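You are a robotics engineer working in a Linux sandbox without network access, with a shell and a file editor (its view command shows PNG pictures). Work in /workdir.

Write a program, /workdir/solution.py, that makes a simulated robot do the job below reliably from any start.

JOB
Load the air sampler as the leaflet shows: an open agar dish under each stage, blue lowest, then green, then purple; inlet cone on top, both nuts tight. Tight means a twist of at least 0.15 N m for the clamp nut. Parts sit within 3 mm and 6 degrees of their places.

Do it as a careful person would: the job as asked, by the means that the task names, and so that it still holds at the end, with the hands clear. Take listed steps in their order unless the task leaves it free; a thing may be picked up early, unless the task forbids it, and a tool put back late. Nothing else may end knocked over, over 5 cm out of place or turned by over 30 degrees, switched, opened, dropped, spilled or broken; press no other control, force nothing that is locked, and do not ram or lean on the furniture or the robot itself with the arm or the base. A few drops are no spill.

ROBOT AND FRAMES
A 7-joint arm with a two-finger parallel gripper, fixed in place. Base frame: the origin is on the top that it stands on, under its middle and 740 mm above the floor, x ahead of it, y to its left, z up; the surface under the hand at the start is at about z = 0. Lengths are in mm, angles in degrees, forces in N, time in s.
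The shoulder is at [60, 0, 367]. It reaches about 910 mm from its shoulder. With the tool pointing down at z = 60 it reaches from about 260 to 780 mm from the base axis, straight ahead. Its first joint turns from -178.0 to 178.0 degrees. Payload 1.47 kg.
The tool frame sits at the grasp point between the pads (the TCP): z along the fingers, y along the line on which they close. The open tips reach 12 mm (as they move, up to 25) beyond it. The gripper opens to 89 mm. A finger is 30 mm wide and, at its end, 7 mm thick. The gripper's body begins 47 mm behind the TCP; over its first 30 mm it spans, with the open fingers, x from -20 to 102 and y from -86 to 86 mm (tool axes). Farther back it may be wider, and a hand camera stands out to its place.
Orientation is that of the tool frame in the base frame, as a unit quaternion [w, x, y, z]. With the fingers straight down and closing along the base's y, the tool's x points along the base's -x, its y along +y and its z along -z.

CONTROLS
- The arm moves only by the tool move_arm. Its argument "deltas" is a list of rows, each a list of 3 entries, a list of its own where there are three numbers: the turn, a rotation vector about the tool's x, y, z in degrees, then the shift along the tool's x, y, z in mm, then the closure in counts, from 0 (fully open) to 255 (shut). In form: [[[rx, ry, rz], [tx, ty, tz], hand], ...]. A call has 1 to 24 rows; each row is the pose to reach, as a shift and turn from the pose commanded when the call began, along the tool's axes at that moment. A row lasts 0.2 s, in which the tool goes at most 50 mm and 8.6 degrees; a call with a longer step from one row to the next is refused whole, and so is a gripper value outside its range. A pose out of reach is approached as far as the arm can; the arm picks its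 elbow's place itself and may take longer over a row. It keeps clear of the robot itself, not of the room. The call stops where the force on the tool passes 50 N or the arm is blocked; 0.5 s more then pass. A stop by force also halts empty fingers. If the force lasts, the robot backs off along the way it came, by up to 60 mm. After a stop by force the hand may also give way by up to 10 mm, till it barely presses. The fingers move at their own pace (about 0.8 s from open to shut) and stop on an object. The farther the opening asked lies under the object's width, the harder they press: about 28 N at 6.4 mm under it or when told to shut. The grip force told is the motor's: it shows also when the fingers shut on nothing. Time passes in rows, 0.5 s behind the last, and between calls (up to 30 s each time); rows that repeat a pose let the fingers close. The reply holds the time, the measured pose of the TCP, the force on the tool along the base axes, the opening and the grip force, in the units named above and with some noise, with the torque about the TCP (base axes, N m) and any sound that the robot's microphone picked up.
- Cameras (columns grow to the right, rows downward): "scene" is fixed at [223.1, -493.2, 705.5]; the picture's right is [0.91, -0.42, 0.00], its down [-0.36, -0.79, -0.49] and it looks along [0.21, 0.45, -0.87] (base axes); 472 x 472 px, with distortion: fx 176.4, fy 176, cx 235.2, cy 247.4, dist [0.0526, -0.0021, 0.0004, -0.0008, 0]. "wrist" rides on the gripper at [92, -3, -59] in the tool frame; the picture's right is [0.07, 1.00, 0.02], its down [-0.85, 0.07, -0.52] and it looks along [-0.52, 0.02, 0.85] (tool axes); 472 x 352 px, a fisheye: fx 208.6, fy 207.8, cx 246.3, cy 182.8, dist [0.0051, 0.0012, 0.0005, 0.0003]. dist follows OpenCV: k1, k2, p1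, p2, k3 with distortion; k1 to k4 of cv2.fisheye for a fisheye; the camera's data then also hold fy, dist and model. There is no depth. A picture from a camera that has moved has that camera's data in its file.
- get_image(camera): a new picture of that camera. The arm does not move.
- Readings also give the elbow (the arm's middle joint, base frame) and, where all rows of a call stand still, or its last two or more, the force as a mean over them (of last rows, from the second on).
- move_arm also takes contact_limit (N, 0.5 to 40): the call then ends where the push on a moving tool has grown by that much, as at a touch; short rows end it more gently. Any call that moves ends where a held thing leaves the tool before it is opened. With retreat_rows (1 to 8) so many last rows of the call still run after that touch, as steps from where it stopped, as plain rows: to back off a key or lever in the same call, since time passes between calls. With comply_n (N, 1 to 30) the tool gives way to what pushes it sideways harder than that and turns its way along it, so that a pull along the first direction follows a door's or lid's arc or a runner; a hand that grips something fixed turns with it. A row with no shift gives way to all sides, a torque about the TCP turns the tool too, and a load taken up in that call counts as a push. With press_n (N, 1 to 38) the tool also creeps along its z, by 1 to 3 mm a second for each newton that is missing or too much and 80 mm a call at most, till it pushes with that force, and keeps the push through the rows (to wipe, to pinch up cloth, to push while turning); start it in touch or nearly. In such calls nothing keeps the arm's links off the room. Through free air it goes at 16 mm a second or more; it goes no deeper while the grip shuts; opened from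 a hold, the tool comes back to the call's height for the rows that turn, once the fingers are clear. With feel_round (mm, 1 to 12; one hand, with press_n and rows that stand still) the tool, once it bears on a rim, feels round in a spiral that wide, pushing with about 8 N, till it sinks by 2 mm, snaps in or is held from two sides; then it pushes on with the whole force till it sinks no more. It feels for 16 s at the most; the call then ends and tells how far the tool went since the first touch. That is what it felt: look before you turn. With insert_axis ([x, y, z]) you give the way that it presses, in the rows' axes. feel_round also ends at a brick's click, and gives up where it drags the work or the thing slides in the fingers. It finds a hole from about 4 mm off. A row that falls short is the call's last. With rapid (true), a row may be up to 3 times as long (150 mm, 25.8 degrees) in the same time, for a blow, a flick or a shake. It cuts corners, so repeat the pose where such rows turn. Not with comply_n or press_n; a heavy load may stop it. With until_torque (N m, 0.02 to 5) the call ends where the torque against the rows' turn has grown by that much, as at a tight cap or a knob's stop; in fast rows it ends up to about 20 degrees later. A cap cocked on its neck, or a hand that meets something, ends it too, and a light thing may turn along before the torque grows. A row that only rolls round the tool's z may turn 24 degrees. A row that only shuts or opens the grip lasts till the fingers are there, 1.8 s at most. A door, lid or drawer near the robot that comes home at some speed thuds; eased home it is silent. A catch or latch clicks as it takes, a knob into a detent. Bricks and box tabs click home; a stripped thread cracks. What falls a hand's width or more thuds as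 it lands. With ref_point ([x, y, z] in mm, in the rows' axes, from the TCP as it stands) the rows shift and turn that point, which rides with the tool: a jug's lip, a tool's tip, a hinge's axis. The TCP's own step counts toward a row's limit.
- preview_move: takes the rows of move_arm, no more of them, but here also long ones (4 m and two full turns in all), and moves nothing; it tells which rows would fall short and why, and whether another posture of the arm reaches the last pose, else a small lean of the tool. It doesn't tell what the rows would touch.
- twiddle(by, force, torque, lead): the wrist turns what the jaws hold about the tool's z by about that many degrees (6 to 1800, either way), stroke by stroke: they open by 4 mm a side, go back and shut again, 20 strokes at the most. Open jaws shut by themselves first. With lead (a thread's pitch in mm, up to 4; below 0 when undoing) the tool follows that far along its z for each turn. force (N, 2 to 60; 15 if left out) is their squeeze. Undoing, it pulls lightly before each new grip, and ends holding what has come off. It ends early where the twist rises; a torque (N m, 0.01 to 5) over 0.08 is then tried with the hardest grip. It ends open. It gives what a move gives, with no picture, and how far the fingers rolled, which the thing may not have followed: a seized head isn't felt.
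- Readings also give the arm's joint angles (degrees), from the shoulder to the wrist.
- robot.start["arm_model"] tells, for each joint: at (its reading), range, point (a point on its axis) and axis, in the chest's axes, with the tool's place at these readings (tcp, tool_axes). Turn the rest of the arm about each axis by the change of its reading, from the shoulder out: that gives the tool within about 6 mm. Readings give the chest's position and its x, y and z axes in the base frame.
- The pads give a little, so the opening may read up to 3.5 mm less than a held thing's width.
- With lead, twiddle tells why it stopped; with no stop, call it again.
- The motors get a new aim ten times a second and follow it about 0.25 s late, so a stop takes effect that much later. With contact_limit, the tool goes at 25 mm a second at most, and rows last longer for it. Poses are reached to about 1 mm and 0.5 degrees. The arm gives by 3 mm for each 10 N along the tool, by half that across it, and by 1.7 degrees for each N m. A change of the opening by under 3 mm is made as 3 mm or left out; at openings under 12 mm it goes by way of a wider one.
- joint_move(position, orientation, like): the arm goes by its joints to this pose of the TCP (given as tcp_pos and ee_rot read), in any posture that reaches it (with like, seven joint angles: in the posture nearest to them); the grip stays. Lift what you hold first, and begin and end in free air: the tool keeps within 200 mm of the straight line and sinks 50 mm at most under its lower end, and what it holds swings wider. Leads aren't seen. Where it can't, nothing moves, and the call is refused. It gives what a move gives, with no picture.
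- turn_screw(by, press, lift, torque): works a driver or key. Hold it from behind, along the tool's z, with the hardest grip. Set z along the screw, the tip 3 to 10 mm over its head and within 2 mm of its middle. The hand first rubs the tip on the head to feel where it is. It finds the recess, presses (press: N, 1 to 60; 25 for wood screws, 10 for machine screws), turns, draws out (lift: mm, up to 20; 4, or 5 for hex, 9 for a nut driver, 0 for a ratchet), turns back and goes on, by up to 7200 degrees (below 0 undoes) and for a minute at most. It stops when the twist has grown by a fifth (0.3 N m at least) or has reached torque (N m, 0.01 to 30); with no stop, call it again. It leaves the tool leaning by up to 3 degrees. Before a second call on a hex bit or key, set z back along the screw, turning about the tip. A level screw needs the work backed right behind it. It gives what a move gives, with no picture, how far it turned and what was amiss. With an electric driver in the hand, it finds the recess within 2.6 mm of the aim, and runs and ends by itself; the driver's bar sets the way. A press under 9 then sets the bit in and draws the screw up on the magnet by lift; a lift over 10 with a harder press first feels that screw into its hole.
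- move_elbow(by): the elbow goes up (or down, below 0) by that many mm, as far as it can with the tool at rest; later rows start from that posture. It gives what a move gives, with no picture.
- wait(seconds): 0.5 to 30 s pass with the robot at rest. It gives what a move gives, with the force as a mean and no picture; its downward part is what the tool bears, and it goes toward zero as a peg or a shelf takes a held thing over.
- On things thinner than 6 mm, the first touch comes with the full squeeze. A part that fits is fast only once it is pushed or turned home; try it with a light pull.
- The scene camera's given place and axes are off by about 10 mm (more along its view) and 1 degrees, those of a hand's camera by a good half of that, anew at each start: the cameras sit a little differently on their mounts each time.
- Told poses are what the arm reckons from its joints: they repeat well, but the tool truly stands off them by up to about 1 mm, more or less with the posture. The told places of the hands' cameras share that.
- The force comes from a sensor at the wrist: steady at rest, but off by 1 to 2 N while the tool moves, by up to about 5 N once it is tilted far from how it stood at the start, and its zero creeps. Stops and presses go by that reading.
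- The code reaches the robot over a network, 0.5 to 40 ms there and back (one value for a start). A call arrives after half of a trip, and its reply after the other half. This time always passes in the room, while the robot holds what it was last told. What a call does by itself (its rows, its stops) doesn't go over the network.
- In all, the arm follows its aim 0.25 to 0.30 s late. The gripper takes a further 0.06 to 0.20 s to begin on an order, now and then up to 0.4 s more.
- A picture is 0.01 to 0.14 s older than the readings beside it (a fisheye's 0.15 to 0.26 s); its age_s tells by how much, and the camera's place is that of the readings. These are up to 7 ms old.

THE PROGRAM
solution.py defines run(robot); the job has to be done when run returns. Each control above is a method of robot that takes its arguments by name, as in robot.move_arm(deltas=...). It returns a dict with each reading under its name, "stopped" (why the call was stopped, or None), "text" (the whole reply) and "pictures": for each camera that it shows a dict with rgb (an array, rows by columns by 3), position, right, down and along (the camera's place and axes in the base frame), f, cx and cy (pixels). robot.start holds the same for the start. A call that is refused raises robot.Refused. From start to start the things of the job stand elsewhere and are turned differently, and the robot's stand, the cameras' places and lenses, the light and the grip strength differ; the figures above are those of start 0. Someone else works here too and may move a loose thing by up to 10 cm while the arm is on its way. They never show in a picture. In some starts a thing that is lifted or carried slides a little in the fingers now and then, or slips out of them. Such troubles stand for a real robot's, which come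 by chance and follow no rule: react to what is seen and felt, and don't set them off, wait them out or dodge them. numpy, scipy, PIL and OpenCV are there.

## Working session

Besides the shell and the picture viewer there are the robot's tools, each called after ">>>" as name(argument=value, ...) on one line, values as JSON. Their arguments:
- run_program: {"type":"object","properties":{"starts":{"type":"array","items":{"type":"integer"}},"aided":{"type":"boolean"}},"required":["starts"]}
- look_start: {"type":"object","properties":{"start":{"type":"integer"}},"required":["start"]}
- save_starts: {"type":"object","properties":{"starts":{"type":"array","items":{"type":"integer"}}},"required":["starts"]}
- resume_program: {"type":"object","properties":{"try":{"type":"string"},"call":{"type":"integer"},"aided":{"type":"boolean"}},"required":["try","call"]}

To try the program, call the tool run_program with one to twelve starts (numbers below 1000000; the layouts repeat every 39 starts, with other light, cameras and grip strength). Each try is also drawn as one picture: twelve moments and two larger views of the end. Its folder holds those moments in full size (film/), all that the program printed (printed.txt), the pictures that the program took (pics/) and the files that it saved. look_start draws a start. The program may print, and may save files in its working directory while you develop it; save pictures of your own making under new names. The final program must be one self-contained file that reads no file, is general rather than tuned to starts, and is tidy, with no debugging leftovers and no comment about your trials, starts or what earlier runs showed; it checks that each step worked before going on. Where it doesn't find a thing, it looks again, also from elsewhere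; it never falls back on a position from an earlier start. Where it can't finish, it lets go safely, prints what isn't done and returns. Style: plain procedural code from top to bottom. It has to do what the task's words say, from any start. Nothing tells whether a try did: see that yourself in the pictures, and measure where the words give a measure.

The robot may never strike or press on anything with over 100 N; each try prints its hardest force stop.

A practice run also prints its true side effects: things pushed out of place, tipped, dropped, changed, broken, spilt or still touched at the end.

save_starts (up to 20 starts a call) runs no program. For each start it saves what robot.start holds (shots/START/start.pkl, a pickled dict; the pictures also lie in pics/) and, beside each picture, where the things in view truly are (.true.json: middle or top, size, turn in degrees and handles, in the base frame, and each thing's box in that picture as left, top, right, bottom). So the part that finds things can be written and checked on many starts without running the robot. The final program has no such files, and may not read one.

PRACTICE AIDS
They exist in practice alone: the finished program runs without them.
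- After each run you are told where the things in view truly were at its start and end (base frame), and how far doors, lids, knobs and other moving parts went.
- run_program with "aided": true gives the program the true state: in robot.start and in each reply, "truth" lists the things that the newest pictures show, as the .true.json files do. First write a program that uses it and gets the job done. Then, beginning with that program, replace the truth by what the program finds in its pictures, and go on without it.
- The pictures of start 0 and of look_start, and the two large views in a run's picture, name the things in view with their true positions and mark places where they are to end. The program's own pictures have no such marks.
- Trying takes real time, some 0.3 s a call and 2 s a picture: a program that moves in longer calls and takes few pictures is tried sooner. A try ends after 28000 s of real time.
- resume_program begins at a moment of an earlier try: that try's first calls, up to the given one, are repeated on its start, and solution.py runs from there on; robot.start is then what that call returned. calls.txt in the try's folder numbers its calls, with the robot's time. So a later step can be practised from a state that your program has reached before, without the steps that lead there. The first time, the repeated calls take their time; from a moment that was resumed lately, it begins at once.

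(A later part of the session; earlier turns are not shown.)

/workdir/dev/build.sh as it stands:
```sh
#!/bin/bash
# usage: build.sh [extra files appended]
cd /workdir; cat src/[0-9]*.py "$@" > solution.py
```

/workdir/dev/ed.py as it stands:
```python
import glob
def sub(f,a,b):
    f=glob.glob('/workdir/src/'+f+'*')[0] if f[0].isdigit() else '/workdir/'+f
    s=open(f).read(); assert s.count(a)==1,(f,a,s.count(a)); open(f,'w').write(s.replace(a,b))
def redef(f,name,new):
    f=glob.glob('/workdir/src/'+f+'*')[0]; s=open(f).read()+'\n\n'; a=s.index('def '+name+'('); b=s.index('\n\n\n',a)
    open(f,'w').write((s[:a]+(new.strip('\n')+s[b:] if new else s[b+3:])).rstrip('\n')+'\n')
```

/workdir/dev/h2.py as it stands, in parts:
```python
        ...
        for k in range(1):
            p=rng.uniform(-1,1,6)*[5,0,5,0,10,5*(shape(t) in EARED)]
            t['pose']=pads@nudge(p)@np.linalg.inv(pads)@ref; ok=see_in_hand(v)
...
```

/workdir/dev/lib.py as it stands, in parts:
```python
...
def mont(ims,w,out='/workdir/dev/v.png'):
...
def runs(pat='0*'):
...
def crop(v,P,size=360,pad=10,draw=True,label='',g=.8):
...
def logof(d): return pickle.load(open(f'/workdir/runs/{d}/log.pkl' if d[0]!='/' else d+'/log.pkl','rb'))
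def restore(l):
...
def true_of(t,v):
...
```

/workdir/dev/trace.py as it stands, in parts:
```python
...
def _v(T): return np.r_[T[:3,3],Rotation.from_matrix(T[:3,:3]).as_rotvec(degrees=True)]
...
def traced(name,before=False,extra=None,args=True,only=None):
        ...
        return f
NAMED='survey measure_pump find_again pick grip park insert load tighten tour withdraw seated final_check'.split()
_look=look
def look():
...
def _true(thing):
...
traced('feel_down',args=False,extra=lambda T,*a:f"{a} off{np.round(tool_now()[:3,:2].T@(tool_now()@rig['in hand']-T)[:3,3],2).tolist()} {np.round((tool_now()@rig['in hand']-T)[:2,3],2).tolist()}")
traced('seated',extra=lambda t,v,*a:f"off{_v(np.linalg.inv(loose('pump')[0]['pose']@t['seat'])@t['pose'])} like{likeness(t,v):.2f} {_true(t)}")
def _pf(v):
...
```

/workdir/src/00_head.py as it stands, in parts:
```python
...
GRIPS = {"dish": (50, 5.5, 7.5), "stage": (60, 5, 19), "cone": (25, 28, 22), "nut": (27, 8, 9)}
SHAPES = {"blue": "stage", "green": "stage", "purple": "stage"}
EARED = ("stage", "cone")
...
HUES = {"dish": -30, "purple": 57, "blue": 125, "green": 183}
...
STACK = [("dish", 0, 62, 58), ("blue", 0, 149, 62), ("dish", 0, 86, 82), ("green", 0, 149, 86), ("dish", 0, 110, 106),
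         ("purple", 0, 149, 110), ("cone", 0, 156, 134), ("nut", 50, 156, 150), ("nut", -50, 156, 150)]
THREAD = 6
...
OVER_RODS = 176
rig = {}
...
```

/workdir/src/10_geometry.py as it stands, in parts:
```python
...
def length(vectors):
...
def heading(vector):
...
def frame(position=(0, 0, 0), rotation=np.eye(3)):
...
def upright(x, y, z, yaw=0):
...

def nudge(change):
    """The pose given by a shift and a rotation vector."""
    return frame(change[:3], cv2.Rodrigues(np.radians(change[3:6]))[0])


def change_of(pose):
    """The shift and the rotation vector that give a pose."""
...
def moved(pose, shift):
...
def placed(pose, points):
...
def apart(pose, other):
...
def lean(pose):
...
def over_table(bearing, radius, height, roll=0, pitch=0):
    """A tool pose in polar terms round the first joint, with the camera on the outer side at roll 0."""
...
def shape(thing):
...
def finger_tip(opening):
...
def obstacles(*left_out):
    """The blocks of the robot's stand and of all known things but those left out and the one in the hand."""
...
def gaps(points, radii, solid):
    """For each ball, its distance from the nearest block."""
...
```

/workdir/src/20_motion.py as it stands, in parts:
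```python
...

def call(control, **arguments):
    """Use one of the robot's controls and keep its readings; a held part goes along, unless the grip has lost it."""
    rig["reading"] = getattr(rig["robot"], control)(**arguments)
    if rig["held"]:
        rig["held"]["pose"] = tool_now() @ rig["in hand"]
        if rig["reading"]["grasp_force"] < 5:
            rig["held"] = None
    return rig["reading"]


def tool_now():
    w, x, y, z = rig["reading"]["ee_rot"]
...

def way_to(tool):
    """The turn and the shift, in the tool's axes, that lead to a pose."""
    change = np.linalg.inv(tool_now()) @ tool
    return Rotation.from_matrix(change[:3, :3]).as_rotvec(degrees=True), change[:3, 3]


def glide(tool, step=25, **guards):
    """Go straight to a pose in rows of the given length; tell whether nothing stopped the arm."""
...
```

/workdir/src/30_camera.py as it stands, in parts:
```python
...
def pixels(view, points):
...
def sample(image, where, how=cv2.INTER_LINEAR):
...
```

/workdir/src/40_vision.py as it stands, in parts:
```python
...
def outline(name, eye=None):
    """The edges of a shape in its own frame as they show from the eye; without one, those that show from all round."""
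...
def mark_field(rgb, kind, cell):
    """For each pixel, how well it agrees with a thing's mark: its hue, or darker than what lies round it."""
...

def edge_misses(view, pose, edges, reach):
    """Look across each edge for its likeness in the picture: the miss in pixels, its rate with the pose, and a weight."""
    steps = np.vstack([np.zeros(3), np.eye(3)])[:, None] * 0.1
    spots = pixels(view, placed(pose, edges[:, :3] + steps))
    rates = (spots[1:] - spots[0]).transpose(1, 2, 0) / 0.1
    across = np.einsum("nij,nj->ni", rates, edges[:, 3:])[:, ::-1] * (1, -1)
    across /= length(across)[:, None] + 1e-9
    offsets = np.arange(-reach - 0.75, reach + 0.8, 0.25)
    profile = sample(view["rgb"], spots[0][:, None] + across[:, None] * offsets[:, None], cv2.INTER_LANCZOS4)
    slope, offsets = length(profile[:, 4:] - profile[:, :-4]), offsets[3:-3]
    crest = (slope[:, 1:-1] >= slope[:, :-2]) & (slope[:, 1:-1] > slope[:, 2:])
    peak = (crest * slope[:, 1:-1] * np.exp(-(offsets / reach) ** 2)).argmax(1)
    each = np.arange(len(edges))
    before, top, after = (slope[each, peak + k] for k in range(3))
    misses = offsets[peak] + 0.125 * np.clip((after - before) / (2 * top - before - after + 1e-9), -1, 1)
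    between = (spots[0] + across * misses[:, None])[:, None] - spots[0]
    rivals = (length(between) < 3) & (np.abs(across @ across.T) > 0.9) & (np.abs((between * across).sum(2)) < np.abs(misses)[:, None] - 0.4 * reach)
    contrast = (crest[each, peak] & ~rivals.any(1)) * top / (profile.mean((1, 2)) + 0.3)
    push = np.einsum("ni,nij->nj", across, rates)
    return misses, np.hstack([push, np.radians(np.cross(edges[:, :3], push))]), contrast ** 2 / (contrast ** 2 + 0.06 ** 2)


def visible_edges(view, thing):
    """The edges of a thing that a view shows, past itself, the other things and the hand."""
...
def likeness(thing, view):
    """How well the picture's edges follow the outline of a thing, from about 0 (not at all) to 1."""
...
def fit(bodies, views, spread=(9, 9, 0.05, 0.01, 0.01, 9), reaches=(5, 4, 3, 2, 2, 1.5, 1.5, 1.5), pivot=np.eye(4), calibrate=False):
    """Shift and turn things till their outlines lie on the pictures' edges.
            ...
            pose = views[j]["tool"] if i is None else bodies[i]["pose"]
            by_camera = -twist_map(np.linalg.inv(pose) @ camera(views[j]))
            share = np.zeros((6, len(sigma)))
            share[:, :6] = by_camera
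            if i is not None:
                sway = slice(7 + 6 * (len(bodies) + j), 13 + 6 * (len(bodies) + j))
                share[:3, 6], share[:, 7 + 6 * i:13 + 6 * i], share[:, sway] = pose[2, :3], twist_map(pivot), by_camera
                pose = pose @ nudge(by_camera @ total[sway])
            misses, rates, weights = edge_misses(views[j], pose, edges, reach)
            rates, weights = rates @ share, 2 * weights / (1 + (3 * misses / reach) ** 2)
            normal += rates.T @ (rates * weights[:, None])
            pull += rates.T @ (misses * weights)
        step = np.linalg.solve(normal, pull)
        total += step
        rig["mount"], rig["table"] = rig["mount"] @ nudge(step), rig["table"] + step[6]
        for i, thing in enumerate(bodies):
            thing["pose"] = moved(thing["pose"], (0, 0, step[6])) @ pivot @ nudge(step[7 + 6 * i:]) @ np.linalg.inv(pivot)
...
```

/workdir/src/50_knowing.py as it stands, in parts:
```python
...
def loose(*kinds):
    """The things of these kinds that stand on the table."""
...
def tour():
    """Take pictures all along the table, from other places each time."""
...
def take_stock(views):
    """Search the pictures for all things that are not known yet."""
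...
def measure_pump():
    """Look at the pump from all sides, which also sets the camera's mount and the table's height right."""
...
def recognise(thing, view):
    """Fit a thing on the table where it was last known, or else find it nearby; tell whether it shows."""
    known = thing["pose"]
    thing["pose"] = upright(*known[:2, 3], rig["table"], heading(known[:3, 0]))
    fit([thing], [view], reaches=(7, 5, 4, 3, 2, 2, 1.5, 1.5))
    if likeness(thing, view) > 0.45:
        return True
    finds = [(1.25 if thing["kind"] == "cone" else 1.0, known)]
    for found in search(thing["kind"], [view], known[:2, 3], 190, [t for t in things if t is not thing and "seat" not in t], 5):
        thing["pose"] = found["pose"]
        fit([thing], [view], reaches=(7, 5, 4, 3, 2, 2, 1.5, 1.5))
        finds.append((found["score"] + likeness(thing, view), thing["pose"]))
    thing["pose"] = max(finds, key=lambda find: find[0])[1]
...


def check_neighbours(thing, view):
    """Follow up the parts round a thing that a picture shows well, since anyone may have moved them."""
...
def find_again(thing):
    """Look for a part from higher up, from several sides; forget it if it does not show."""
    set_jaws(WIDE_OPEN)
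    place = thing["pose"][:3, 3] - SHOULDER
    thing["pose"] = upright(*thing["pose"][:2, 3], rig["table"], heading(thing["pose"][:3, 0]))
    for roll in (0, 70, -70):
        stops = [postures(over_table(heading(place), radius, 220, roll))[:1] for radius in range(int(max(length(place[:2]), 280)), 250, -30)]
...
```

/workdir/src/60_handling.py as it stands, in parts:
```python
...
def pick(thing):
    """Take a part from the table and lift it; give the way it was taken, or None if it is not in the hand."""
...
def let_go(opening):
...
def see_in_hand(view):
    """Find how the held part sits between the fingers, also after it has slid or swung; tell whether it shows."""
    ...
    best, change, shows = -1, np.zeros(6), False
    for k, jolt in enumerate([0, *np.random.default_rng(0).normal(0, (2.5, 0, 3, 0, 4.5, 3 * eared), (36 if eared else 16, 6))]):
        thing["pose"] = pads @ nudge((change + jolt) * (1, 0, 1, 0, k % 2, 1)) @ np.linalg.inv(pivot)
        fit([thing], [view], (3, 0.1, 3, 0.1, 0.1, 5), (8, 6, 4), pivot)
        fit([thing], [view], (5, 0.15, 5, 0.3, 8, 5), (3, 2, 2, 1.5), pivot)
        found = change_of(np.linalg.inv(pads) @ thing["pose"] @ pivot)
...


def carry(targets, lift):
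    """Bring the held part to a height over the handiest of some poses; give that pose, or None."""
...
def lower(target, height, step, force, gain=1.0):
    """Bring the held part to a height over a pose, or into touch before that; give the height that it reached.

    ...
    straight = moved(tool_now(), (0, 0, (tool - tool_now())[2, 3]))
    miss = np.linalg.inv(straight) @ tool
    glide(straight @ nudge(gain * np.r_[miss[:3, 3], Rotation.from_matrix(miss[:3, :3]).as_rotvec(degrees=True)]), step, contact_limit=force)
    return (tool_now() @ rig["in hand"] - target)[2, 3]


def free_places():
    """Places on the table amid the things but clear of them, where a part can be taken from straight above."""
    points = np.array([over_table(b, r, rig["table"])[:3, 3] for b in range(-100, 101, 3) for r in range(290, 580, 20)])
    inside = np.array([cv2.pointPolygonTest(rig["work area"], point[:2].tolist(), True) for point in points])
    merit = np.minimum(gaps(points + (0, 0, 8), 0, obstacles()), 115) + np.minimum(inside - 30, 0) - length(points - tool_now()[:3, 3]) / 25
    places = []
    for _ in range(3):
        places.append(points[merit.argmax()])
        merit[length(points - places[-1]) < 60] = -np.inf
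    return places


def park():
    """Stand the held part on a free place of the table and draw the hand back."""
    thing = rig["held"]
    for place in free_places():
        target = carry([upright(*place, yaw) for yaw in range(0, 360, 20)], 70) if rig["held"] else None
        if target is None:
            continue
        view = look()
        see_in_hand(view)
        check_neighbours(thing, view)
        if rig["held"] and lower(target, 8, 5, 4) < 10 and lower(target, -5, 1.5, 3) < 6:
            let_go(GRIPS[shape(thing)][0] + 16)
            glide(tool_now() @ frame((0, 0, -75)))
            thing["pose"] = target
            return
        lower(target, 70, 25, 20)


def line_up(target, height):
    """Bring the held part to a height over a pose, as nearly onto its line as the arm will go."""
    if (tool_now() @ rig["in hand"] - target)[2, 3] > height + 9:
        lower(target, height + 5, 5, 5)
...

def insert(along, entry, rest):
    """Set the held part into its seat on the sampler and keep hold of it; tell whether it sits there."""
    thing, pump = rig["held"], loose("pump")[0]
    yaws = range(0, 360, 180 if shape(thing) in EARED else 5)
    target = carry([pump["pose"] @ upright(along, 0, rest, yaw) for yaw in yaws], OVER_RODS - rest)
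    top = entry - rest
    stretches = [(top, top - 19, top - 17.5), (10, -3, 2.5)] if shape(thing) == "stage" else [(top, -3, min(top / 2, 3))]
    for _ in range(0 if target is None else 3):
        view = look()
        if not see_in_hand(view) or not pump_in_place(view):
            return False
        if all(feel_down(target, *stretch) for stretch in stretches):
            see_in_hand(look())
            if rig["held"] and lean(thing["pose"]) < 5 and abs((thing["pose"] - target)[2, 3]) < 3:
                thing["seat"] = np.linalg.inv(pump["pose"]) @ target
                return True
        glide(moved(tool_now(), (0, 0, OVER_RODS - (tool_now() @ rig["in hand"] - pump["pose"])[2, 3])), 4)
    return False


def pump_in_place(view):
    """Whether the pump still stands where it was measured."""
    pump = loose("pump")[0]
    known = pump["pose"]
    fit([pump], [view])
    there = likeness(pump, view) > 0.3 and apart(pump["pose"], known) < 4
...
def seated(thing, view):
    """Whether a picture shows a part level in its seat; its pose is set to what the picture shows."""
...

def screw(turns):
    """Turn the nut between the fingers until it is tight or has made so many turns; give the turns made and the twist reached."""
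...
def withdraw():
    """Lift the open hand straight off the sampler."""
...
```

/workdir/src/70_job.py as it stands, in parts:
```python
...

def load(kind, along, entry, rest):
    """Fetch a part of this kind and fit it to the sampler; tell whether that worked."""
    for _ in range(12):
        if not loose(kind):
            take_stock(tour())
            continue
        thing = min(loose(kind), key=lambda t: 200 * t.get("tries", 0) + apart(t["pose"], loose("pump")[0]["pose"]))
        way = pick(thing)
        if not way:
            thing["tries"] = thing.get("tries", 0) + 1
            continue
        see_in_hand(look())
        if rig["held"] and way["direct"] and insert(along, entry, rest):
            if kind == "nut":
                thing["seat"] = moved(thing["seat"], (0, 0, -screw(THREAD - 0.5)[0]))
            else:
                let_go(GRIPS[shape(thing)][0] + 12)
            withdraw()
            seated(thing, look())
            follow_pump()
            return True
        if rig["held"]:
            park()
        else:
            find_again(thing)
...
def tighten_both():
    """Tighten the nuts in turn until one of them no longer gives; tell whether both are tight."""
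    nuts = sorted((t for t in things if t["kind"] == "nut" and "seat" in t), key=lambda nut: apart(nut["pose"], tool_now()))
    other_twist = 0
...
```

View /workdir/dev/v.png

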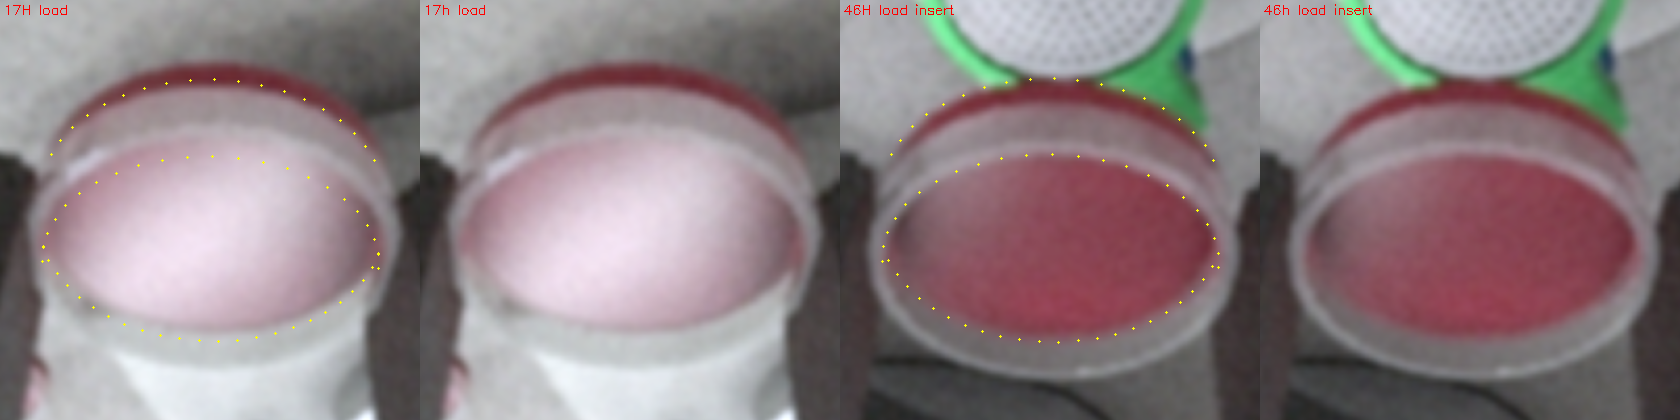

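```bash
cd /workdir/dev && sed -n 5,24p ../runs/014_start0/trace.txt | grep -v "lower()" | sed 's/  */ /g' | cut -c1-190; python3 - <<'E'
from ed import *
sub('60','''nudge((change + jolt) * (1, 0, 1, 0, k % 2, 1))''','''nudge((change + jolt) * (1, 0, 1, 0, 1, 1) if k % 2 else jolt * (1.5, 0, 1.5, 0, 0, 1))''')
sub('60','''[0, *np.random.default_rng(0).normal(0, (2.5, 0, 3, 0, 4.5, 3 * eared), (36 if eared else 16, 6))]''','''[change, *np.random.default_rng(0).normal(0, (2.5, 0, 2.5, 0, 4, 3 * eared), (30, 6))]''')
sub('60','''(3, 0.1, 3, 0.1, 0.1, 5)''','''(3, 0.1, 3, 0.1, 0.1, 0.1 + 5 * eared)''')
sub('60','''(5, 0.15, 5, 0.3, 8, 5)''','''(5, 0.15, 5, 0.3, 8, 0.1 + 5 * eared)''')
sub('dev/h2.py','[5,0,5,0,10,','[5,0,5,0,rng.choice([0,8]),')
E
python3 h2.py 014 dish nut cone > a.txt & python3 h2.py 014 stage; wait; cat a.txt
```

```text
 53 83.9 survey -> True 
 53 83.9 load(dish, 0, 62, 58)
 53 83.9 pick(dish@[466.2 207.1 -0.4] y0.0 l0.0)
 57 90.5 recognise(purple@[467.5 19.7 -0.4] y32.7 l0.0, view15) -> True [467.2 19.3 -0.4] y32.9 l0.0 like0.74 ERR[ 0.2 0.3 -0.4] yaw-0.1 tilt0
 57 90.5 recognise(dish@[466.2 207.1 -0.4] y0.0 l0.0, view15) -> True [463.8 208.7 -0.4] y0.0 l0.0 like0.72 ERR[-2.2 1.7 -0.4] yaw-0.0 tilt0
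 62 94.9 recognise(dish@[463.8 208.7 -0.4] y0.0 l0.0, view16) -> True [463.7 208.5 -0.4] y0.0 l0.0 like0.52 ERR[-2.3 1.5 -0.4] yaw-0.0 tilt0
 66 101.1 grip(dish@[463.8 208.7 -0.4] y0.0 l0.0) -> True op48.3 F[-0.3, 0.2, -0.5] M[-0.04, -0.06, 0.0] g16.8
 66 101.1 pick -> way cost33 lean0 direct=True 
 68 102.1 see_in_hand(view17) -> True [-0.1 0.1 31.3] swing[5.2 0.3] like0.55 ERR[-2.1 1.7 -2.6] yaw-0.0 tilt0
 68 102.1 insert(0, 62, 58)
 71 106.2 carry() -> [352.4 215.9 57.6] y87.3 l0.0 
 73 107.3 see_in_hand(view18) -> True [ 1.2 0.3 30.3] swing[0.2 0.3] like0.86 ERR[-0.6 -1. 0.6] yaw-0.0 tilt5
 73 107.3 pump_in_place(view18) -> True off[0.05, -0.43, -0.35] like0.74 ERR[ 0.8 -0.2 -0.4] yaw-0.1 tilt0
 77 117.3 feel_down() -> True (4, -3, 2.0) off[-0.18, -0.18] [-0.27, -0.0]
 79 118.3 see_in_hand(view19) -> True [ 1.1 0.1 30.3] swing[0.4 0.6] like0.80 ERR[-1.1 -1.1 -1.8] yaw-0.0 tilt1
 79 118.3 insert -> True 
   miss start0 24 blue False [ 2.  0.  4.  0. -8.  4.] [-3.1 -0.5 -4.3 -2.   7.9 -3.1] 0.19
   miss start2 24 blue True [-5.  0. -5.  0.  0.  4.] [-0.2  0.  -0.1 -0.   0.2 -5.6] 0.54
   miss start2 35 green True [-4.  0. -4. -0. -0.  5.] [ 0.2 -0.2 -0.2 -0.2  0.  -7.8] 0.54
   miss start5 23 blue True [ 4. -0.  3. -0. -0.  5.] [-0.3 -0.1 -0.  -0.6  0.2 -2.3] 0.57
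start5 40 green True change [-0.1 -0.2  2.4 -0.2 -0.3 -1.7] 0.71
stage 48 [0.05 0.04 0.07 0.04] [0.23 0.19 0.43 0.68]
213.57036352157593
start0 17 dish True change [ 2.9  0.  -0.5 -0.  -0.8 -0. ] 0.56
   miss start0 17 dish True [ 1. -0. -5. -0.  5.  0.] [ 1.5 -1.3  2.1 -2.  -2.4  0. ] 0.52
   miss start0 45 dish True [-5. -0.  2.  0.  0. -0.] [-1.  -2.1 -2.2 -0.7  0.4 -0. ] 0.87
   miss start1 30 dish True [-2.  0. -1.  0. -0.  0.] [-0.8 -2.2 -2.1 -0.2  0.  -0. ] 0.81
start4 61 cone True change [-0.3  0.2  1.  -0.2 -0.1 -3.9] 0.56
start4 62 cone True change [ 0.6 -0.  -0.1  0.   0.  -2.2] 0.58
start4 74 nut True change [ 2.5  0.1 -1.7  0.  -0.2 -0. ] 0.73
start4 75 nut True change [ 2.   0.1 -2.4 -0.   1.  -0. ] 0.74
start4 76 nut True change [ 2.1 -0.  -1.8 -0.   0.9 -0. ] 0.79
start5 62 cone True change [-0.  -0.2  1.4  0.3  0.4  3.4] 0.63
dish 35 [0.83 0.73 0.18 0.  ] [1.84 2.15 1.45 0.  ]
cone 14 [0.02 0.02 0.05 0.03] [0.08 0.06 0.1  0.15]
nut 31 [0.57 0.5  0.1  0.  ] [1.11 0.93 0.55 0.  ]
152.55794382095337
```

```bash
cd /workdir/dev && cat > h3.py <<'E'
from lib import *
import collections
R=collections.defaultdict(list); rng=np.random.default_rng(0)
for d in runs(sys.argv[1]+'_*'):
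    L=logof(d)
    for n,l in enumerate(L):
        if not l['tag'].startswith('load'): continue
        v=restore(l)
        for t in [t for t in things if t['kind']=='dish']:
            tr=true_of(t,v)
            if not tr or apart(tr['pose'],t['pose'])>6 or apart(t['pose'],v['tool'])>60 or len(visible_edges(v,t))<25: continue
            ax=v['tool'][:3,:3]
            if t is rig['held']:
                pads = v["tool"] @ frame((0, 0, finger_tip(v["opening"]) - GRIPS[shape(t)][2] / 2)); known=t['pose']
                fit([t],[v],(4,.15,4,.3,6,3),(5,4,3,2,2,1.5,1.5),np.linalg.inv(known)@pads)
                R['seat' if 'insert' in l['tag'] and t['pose'][2,3]<160 else 'hand'].append(np.r_[(t['pose']-tr['pose'])[:3,3]@ax,likeness(t,v)])
            elif 'seat' in t:
                if t is max((t for t in things if 'seat' in t),key=lambda t:t['seat'][2,3]) and not rig['held']:
                    seated(t,v); R['after'].append(np.r_[(t['pose']-tr['pose'])[:3,3]@ax,likeness(t,v)])
            elif 'pick' in l['tag']:
                for k in range(4):
                    t['pose']=upright(*(tr['pose'][:2,3]+rng.uniform(-3,3,2)*(k>0)),rig['table'])
                    fit([t],[v],reaches=(7,5,4,3,2,2,1.5,1.5)); R[l['tag']].append(np.r_[(t['pose']-tr['pose'])[:3,3]@ax,likeness(t,v)])
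for k in R: a=np.array(R[k]); print(k,len(a),a.mean(0),a.std(0),np.abs(a[:,:3]).max(0),a[:,3].min().round(2))
E
python3 h3.py 014; cp ../src/40_vision.py /tmp/40.bak; python3 - <<'E'
from ed import *
sub('40','''def edge_misses(view, pose, edges, reach):
    """Look across each edge for its likeness in the picture: the miss in pixels, its rate with the pose, and a weight."""''','''def edge_misses(view, pose, edges, reach, red_inside):
    """Look across each edge for its likeness in the picture: the miss in pixels, its rate with the pose, and a weight."""''')
sub('40','''    slope, offsets = length(profile[:, 4:] - profile[:, :-4]), offsets[3:-3]
''','''    slope, offsets = profile[:, 4:] - profile[:, :-4], offsets[3:-3]
    slope = np.maximum(slope @ (1, -0.5, -0.5), 0) if red_inside else length(slope)
''')
sub('40','''edge_misses(views[j], pose, edges, reach)''','''edge_misses(views[j], pose, edges, reach, i is not None and bodies[i]["kind"] == "dish")''')
E
python3 h3.py 014
```

```text
load pick 76 [-0.34  0.    0.15  0.85] [0.66 0.63 0.44 0.04] [2.79 1.61 0.79] 0.72
load pick grip 76 [-0.14  0.14  0.15  0.83] [1.03 0.68 0.44 0.09] [5.24 2.03 0.79] 0.37
hand 36 [-0.59 -0.05 -0.02  0.82] [0.67 0.49 0.7  0.1 ] [2.27 1.32 1.57] 0.42
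seat 18 [-1.49  0.12  1.14  0.77] [1.67 0.35 1.97 0.1 ] [4.21 0.65 3.97] 0.52
after 18 [-0.47 -0.22  0.11  0.87] [0.75 0.71 0.64 0.01] [2.04 1.32 1.53] 0.85
load pick 76 [-0.33  0.07  0.15  0.85] [0.32 0.65 0.44 0.03] [0.91 1.6  0.78] 0.78
load pick grip 76 [-0.39  0.04  0.15  0.84] [0.35 0.66 0.44 0.04] [1.47 1.5  0.79] 0.7
hand 36 [ 0.03 -0.07 -0.61  0.82] [0.58 0.49 0.75 0.09] [1.87 1.27 2.63] 0.56
seat 18 [-0.59  0.13  0.23  0.76] [1.3  0.35 1.62 0.1 ] [2.68 0.71 2.92] 0.53
after 18 [ 0.12 -0.01  0.02  0.87] [0.49 0.69 0.63 0.01] [1.22 1.27 1.13] 0.84
```

```bash
cd /workdir/dev && python3 - <<'E'
from ed import *
redef('20','call','''
def call(control, **arguments):
    """Use one of the robot's controls and keep its readings; a held part goes along, unless the grip has lost it."""
    rig["reading"] = getattr(rig["robot"], control)(**arguments)
    thing = rig["held"]
    if thing:
        thing["pose"] = tool_now() @ rig["in hand"]
        if rig["reading"]["grasp_force"] < 5:
            rig["held"], thing["pose"] = None, on_table(thing["pose"])
    return rig["reading"]
''')
redef('20','way_to','''
def way_to(tool):
    """The turn and the shift, in the tool's axes, that lead to a pose."""
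    change = change_of(np.linalg.inv(tool_now()) @ tool)
    return change[3:], change[:3]
''')
sub('10','''def nudge(change):''','''def on_table(pose):
    return upright(*pose[:2, 3], rig["table"], heading(pose[:3, 0]))


def nudge(change):''')
sub('50','''upright(*known[:2, 3], rig["table"], heading(known[:3, 0]))''','on_table(known)')
sub('50','''    thing["pose"] = upright(*thing["pose"][:2, 3], rig["table"], heading(thing["pose"][:3, 0]))
''','')
sub('60','''    miss = np.linalg.inv(straight) @ tool
    glide(straight @ nudge(gain * np.r_[miss[:3, 3], Rotation.from_matrix(miss[:3, :3]).as_rotvec(degrees=True)]), step, contact_limit=force)
''','''    glide(straight @ nudge(gain * change_of(np.linalg.inv(straight) @ tool)), step, contact_limit=force)
''')
redef('60','feel_down','''
def feel_down(target, top, bottom, enough, touches):
    """Lower the held part through a narrow stretch by light touches, each time where it is likeliest to pass.

    The heights count from the target; tell whether the part got lower than enough.
    """
    twist = 3 * (shape(rig["held"]) in EARED)
    aims = np.mgrid[-4:4.1:0.25, -4:4.1:0.25, 0:1, -twist:twist + 0.1:0.5].reshape(4, -1).T
    doubt = np.column_stack([aims[:, :3] @ target[:3, :3].T @ tool_now()[:3, :2] * (0.6, 1), aims[:, 3]])
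    chance, height = 1 / (1 + length(doubt) ** 2) ** 1.5, top
    for _ in range(touches):
        line_up(target @ upright(*aims[chance.argmax()]), height + 2)
        height = lower(target, bottom, 0.6, 2, 0)
        if height < enough or not rig["held"]:
            return bool(rig["held"])
        blocked = np.linalg.inv(target) @ rig["held"]["pose"]
        play = 1.2 if height > top - 2.5 else 0.7
        chance *= 1 - 0.85 * np.exp(-(length(aims - [*blocked[:2, 3], 0, heading(blocked[:3, 0]) * bool(twist)]) / play) ** 4)
    return False
''')
redef('60','insert','''
def insert(along, entry, rest):
    """Set the held part into its seat on the sampler; tell whether it sits there."""
    thing, pump = rig["held"], loose("pump")[0]
    yaws = range(0, 360, 180 if shape(thing) in EARED else 5)
    target = carry([pump["pose"] @ upright(along, 0, rest, yaw) for yaw in yaws], OVER_RODS - rest)
    if target is None:
        return False
    top, seat = entry - rest, np.linalg.inv(pump["pose"]) @ target
    stretches = [(top, top - 19, top - 17.5), (10, -3, 2.5)] if shape(thing) == "stage" else [(top, -3, min(top / 2, 3))]
    for touches in (4, 8, 14):
        view = look()
        if not see_in_hand(view) or not pump_in_place(view):
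            break
        if all(feel_down(target, *stretch, touches) for stretch in stretches) and seated(thing, seat, look()):
            return True
        if not rig["held"]:
            break
        glide(moved(tool_now(), (0, 0, OVER_RODS - (thing["pose"] - pump["pose"])[2, 3])), 4)
    if rig["held"]:
        return False
    let_go(GRIPS[shape(thing)][0] + 12)
    withdraw()
    return seated(thing, seat, look())
''')
redef('60','seated','''
def seated(thing, seat, view):
    """Whether a picture shows a part level in its seat; if so, it counts as a part of the sampler from then on."""
    known, target = thing["pose"], loose("pump")[0]["pose"] @ seat
    thing["pose"] = target
    fit([thing], [view], (2, 2, 0.5, 2, 2, 3))
    there = likeness(thing, view) > 0.45 and length((thing["pose"] - target)[:3, 3]) < 3 and lean(thing["pose"]) < 5
    thing.update(pose=target if there else known, seat=seat)
    if not there:
        del thing["seat"]
    return there
''')
E
cat > h4.py <<'E'
from lib import *
import collections
R=collections.defaultdict(list)
_l=likeness; last=[0]
def likeness(t,v):
    r=_l(t,v); last[0]=(r,t['pose']); return r
for d in runs(sys.argv[1]+'_*'):
    L=logof(d)
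    for n,l in enumerate(L):
        if l['tag'] not in('load','load insert','tighten',''): continue
        v=restore(l); S=[t for t in things if 'seat' in t]; P=loose('pump')[0]['pose']
        def rec(k,t,seat):
            ok=seated(t,seat,v); R[k+' '+shape(t)].append([last[0][0],length((last[0][1]-P@seat)[:3,3]),lean(last[0][1]),ok])
        if rig['held']:
            t=rig['held']; k,a,e,r=STACK[len(S)]
            if abs((t['pose']-P)[2,3]-r)<3 and 'insert' in l['tag'] and lean(rig['in hand'])<9: rec('held',t,upright(a,0,r))
        elif S:
            t=max(S,key=lambda t:t['seat'][2,3]-apart(t['pose'],v['tool'])/20); rec('after' if l['tag']=='load' else 'end',t,t['seat'])
            if l['tag']=='':
                for t in S:
                    if t['kind'] in('cone','nut'): rec('final',t,t['seat'])
            if len(S)<9:
                k,a,e,r=STACK[len(S)]; rec('absent',loose(k)[0],upright(a,0,r))
for k in sorted(R): a=np.array(R[k]); print(k,len(a),'like',a[:,0].min().round(2),a[:,0].max().round(2),'off,lean',a[:,1:3].max(0),'ok',a[:,3].sum())
E
python3 h4.py 014
```

```text
Traceback (most recent call last):
  File "/workdir/dev/h4.py", line 16, in <module>
    if abs((t['pose']-P)[2,3]-r)<3 and 'insert' in l['tag'] and lean(rig['in hand'])<9: rec('held',t,upright(a,0,r))
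                                                                                        ~~~^^^^^^^^^^^^^^^^^^^^^^^^^
  File "/workdir/dev/h4.py", line 13, in rec
    ok=seated(t,seat,v); R[k+' '+shape(t)].append([last[0][0],length((last[0][1]-P@seat)[:3,3]),lean(last[0][1]),ok])
                                                   ~~~~~~~^^^
TypeError: 'int' object is not subscriptable
```

```bash
cd /workdir/dev && sed -i 's/^for d in runs/import lib; lib.likeness=likeness\nfor d in runs/' h4.py && python3 h4.py 014
```

```text
absent cone 6 like 0.24 0.28 off,lean [0.75 2.18] ok 0.0
absent dish 12 like 0.46 0.57 off,lean [0.6  0.58] ok 12.0
absent nut 12 like -0.17 0.12 off,lean [2.31 1.67] ok 0.0
absent stage 18 like 0.25 0.4 off,lean [0.98 2.8 ] ok 0.0
after cone 6 like 0.49 0.71 off,lean [0.53 0.28] ok 6.0
after dish 18 like 0.84 0.88 off,lean [1.65 2.65] ok 18.0
after nut 12 like 0.73 0.85 off,lean [0.59 0.97] ok 12.0
after stage 18 like 0.72 0.86 off,lean [1.17 0.95] ok 18.0
end nut 24 like 0.52 0.84 off,lean [0.84 1.84] ok 24.0
final cone 6 like 0.56 0.73 off,lean [1.19 0.5 ] ok 6.0
final nut 12 like 0.62 0.79 off,lean [0.62 0.77] ok 12.0
held cone 6 like 0.59 0.75 off,lean [0.76 0.77] ok 6.0
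held dish 18 like 0.51 0.86 off,lean [1.59 1.03] ok 18.0
held nut 12 like 0.57 0.78 off,lean [1.07 0.62] ok 12.0
held stage 18 like 0.59 0.71 off,lean [1.18 0.42] ok 18.0
```

```bash
cd /workdir/dev && python3 - <<'E'
from ed import *
redef('40','likeness','''
def likeness(thing, view):
    """How well the picture's edges follow the outline of a thing and border its hue, from about 0 (not at all) to 1."""
    edges = visible_edges(view, thing)
    if len(edges) < 8:
        return 0.0
    spots = pixels(view, placed(thing["pose"], edges[:, :3]))
    across = np.radians(heading((pixels(view, placed(thing["pose"], edges[:, :3] + edges[:, 3:] / 10)) - spots).T) + 90)
    field = np.array([sample(part, spots[None])[0] for part in view["edges"]])
    agreement = (field * [np.cos(2 * across), np.sin(2 * across)]).sum(0)
    if thing["kind"] in HUES:
        sides = spots + np.multiply.outer((-2, 0, 2), np.column_stack([np.cos(across), np.sin(across)]))
        agreement *= np.minimum(3 * mark_field(sample(view["rgb"], sides), thing["kind"], 1).max(0), 1)
    return agreement.sum() / (len(edges) + 4)
''')
E
python3 h4.py 014 | grep -v "nut\|cone"; python3 h3.py 014; cat > h5.py <<'E'
from lib import *
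import collections
R=collections.defaultdict(list)
for d in runs(sys.argv[1]+'_*'):
    L=logof(d)
    for n,l in enumerate(L):
        if 'pick' not in l['tag']: continue
        v=restore(l)
        for t in loose(*GRIPS,*SHAPES):
            tr=true_of(t,v)
            if not tr or tr['tilt']>3 or apart(tr['pose'],t['pose'])>6 or apart(t['pose'],v['told'])>1.1*v['told'][2,3]: continue
            near=apart(t['pose'],v['tool'])<40
            if not near and len(visible_edges(v,t))<.9*len(outline(shape(t))): continue
            t['pose']=on_table(t['pose']); fit([t],[v],reaches=(7,5,4,3,2,2,1.5,1.5)); R[t['kind'],near].append(likeness(t,v))
for k in sorted(R): print(k,len(R[k]),np.sort(R[k])[:4],np.median(R[k]).round(2))
E
python3 h5.py 014
```

```text
absent dish 12 like 0.0 0.0 off,lean [0.6  0.58] ok 0.0
absent stage 18 like 0.0 0.0 off,lean [0.98 2.8 ] ok 0.0
after dish 18 like 0.84 0.88 off,lean [1.65 2.65] ok 18.0
after stage 18 like 0.72 0.85 off,lean [1.17 0.95] ok 18.0
held dish 18 like 0.2 0.84 off,lean [1.59 1.03] ok 16.0
held stage 18 like 0.6 0.71 off,lean [1.18 0.42] ok 18.0
('blue', np.True_) 12 [0.79 0.81 0.81 0.82] 0.83
('cone', np.False_) 1 [0.7] 0.7
('cone', np.True_) 12 [0.67 0.68 0.68 0.69] 0.72
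('dish', np.False_) 8 [0.39 0.54 0.6  0.75] 0.77
('dish', np.True_) 38 [0.67 0.75 0.78 0.79] 0.86
('green', np.True_) 14 [0.76 0.76 0.78 0.79] 0.8
('nut', np.False_) 20 [0.7  0.71 0.72 0.75] 0.78
('nut', np.True_) 28 [0.77 0.78 0.79 0.8 ] 0.82
('purple', np.False_) 4 [0.72 0.74 0.75 0.77] 0.75
('purple', np.True_) 13 [0.69 0.7  0.74 0.74] 0.77Traceback (most recent call last):
  File "/workdir/dev/h3.py", line 19, in <module>
    seated(t,v); R['after'].append(np.r_[(t['pose']-tr['pose'])[:3,3]@ax,likeness(t,v)])
    ~~~~~~^^^^^
TypeError: seated() missing 1 required positional argument: 'view'
```

```bash
cd /workdir/dev && cat > t.py <<'E'
from lib import *
ims=[]
for d in runs('014_*'):
    L=logof(d)
    for n,l in enumerate(L):
        if not l['tag'].startswith('load'): continue
        v=restore(l)
        for t in [t for t in things if t['kind']=='dish' and 'seat' not in t]:
            tr=true_of(t,v)
            if not tr or apart(tr['pose'],t['pose'])>6 or apart(t['pose'],v['told'])>1.1*v['told'][2,3] or len(visible_edges(v,t))<20: continue
            fit([t],[v]); k=likeness(t,v)
            if k<.55: ims.append(crop(v,placed(t['pose'],visible_edges(v,t)[:,:3]),260,label=f'{d[-1]} {n} {k:.2f}'))
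mont(ims,6)
E
python3 t.py
```

```text
(no output)
```

View /workdir/dev/v.png

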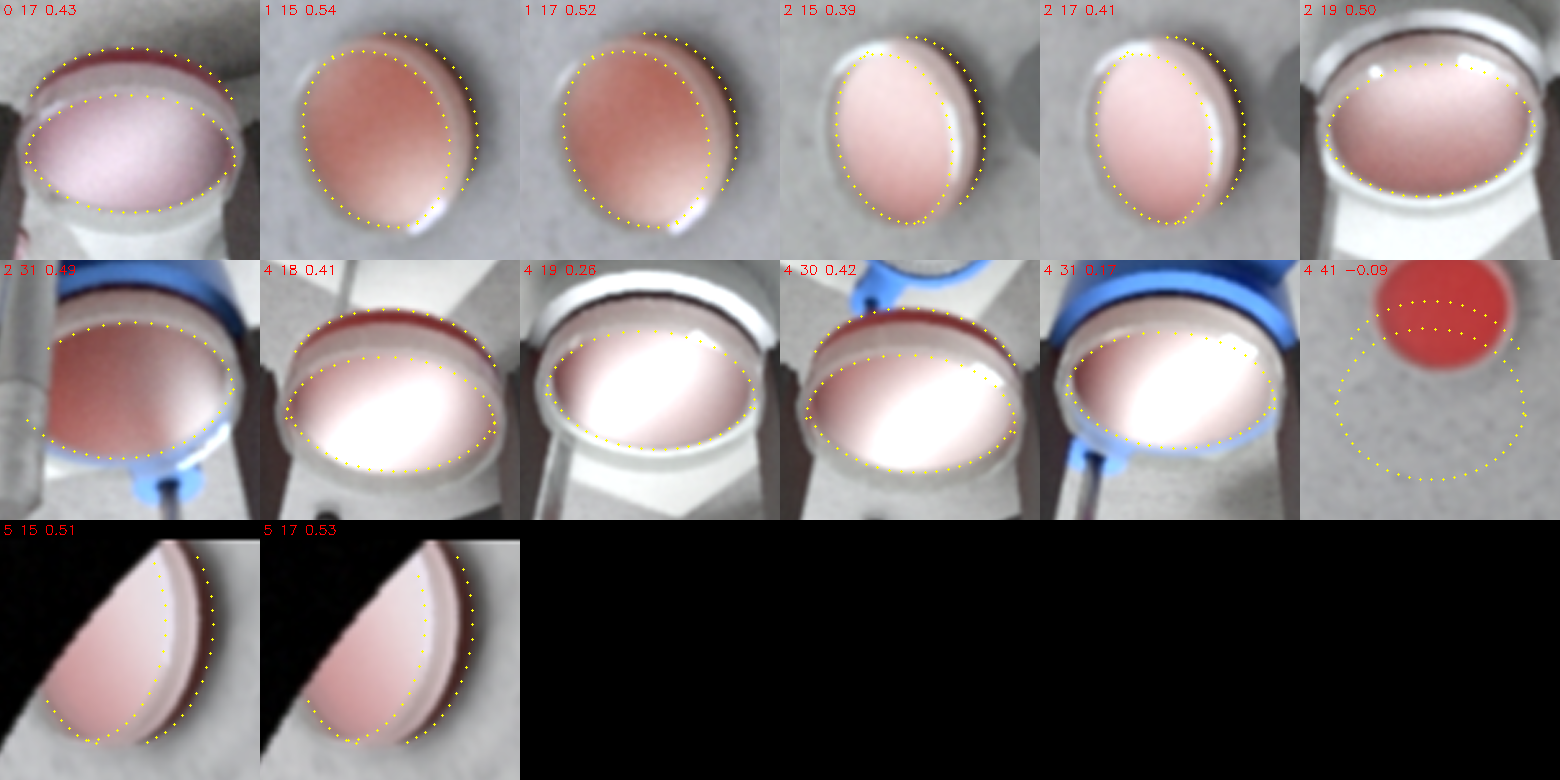

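```bash
cd /workdir/dev && python3 - <<'E'
from ed import *
sub('40','''agreement *= np.minimum(3 * mark_field(sample(view["rgb"], sides), thing["kind"], 1).max(0), 1)''','''agreement *= min(8 * (mark_field(sample(view["rgb"], sides), thing["kind"], 1) > 0.1).any(0).mean(), 1)''')
sub('60','likeness(thing, view) > 0.45 and','likeness(thing, view) > 0.38 and')
redef('60','free_places','''
def free_places():
    """Places on the table amid the things but clear of them, where a part can be taken from straight above."""
    points = np.array([over_table(b, r, rig["table"])[:3, 3] for b in range(-100, 101, 3) for r in range(290, 560, 20)])
    inside = np.array([cv2.pointPolygonTest(rig["work area"], point[:2].tolist(), True) for point in points])
    merit = np.minimum(gaps(points + (0, 0, 8), 0, obstacles()), 115) + np.minimum(inside - 30, 0) - length(points - tool_now()[:3, 3]) / 25
    places = []
    for _ in range(6):
        places.append(points[merit.argmax()])
        merit[length(points - places[-1]) < 60] = -np.inf
    return places
''')
redef('60','park','''
def park():
    """Stand the held part on a free place of the table, or failing that on whatever is under it, and draw the hand back."""
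    thing = rig["held"]
    for place in free_places():
        target = carry([upright(*place, yaw) for yaw in range(0, 360, 20)], 70)
        if target is not None:
            view = look()
            see_in_hand(view)
            check_neighbours(thing, view)
            if rig["held"] and lower(target, 8, 5, 4) < 10 and rig["held"] and lower(target, -5, 1.5, 3) < 6:
                break
            lower(target, 70, 25, 20)
        if not rig["held"]:
            return
    else:
        glide(moved(tool_now(), (0, 0, rig["table"] - 5 - thing["pose"][2, 3])), 3, contact_limit=3)
    let_go(GRIPS[shape(thing)][0] + 16)
    glide(tool_now() @ frame((0, 0, -75)))
    thing["pose"] = on_table(thing["pose"])
''')
redef('70','load','''
def load(kind, along, entry, rest):
    """Fetch a part of this kind and fit it to the sampler; tell whether that worked."""
    for _ in range(12):
        if not loose(kind):
            take_stock(tour())
            continue
        thing = min(loose(kind), key=lambda t: 200 * t.get("tries", 0) + apart(t["pose"], loose("pump")[0]["pose"]))
        way = pick(thing)
        if not way:
            thing["tries"] = thing.get("tries", 0) + 1
            continue
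        see_in_hand(look())
        if rig["held"] and way["direct"] and insert(along, entry, rest):
            if not rig["held"] or release(thing):
                return True
        if rig["held"]:
            park()
        else:
            find_again(thing)
        if way["direct"]:
            measure_pump()
    return False
''')
sub('60','''def screw(turns):''','''def release(thing):
    """Leave the held part in its seat, a nut run down to just above the cone; tell whether it stays there."""
    if thing["kind"] == "nut":
        thing["seat"] = moved(thing["seat"], (0, 0, -screw(THREAD - 0.5)[0]))
    else:
        let_go(GRIPS[shape(thing)][0] + 12)
    withdraw()
    return seated(thing, thing["seat"], look())


def screw(turns):''')
sub('70','''key=lambda nut: apart(nut["pose"], tool_now()))''','''key=lambda nut: apart(nut["pose"], tool_now()) - 50 * nut["seat"][2, 3])''')
sub('dev/trace.py','''traced('seated',extra=lambda t,v,*a:f"off{_v(np.linalg.inv(loose('pump')[0]['pose']@t['seat'])@t['pose'])} like{likeness(t,v):.2f} {_true(t)}")''','''_lk=likeness; LAST=[0]
def likeness(t,v):
    r=_lk(t,v); LAST[0]=(r,t['pose']); return r
traced('seated',extra=lambda t,s,v,*a:f"off{_v(np.linalg.inv(loose('pump')[0]['pose']@s)@LAST[0][1])} like{LAST[0][0]:.2f} {_true(t)}")''')
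sub('dev/trace.py',"withdraw seated","release seated")
E
python3 h4.py 014 | grep -v "nut\|cone"; python3 h5.py 014 | grep dish; cd .. && dev/build.sh dev/truth.py dev/trace.py && python3 -c "import solution"
```

```text
absent dish 12 like 0.0 0.0 off,lean [0.6  0.58] ok 0.0
absent stage 18 like 0.0 0.16 off,lean [0.98 2.8 ] ok 0.0
after dish 18 like 0.84 0.88 off,lean [1.65 2.65] ok 18.0
after stage 18 like 0.72 0.86 off,lean [1.17 0.95] ok 18.0
held dish 18 like 0.51 0.86 off,lean [1.59 1.03] ok 18.0
held stage 18 like 0.59 0.71 off,lean [1.18 0.42] ok 18.0
('dish', np.False_) 8 [0.5  0.57 0.69 0.75] 0.77
('dish', np.True_) 38 [0.7  0.77 0.78 0.79] 0.86
```

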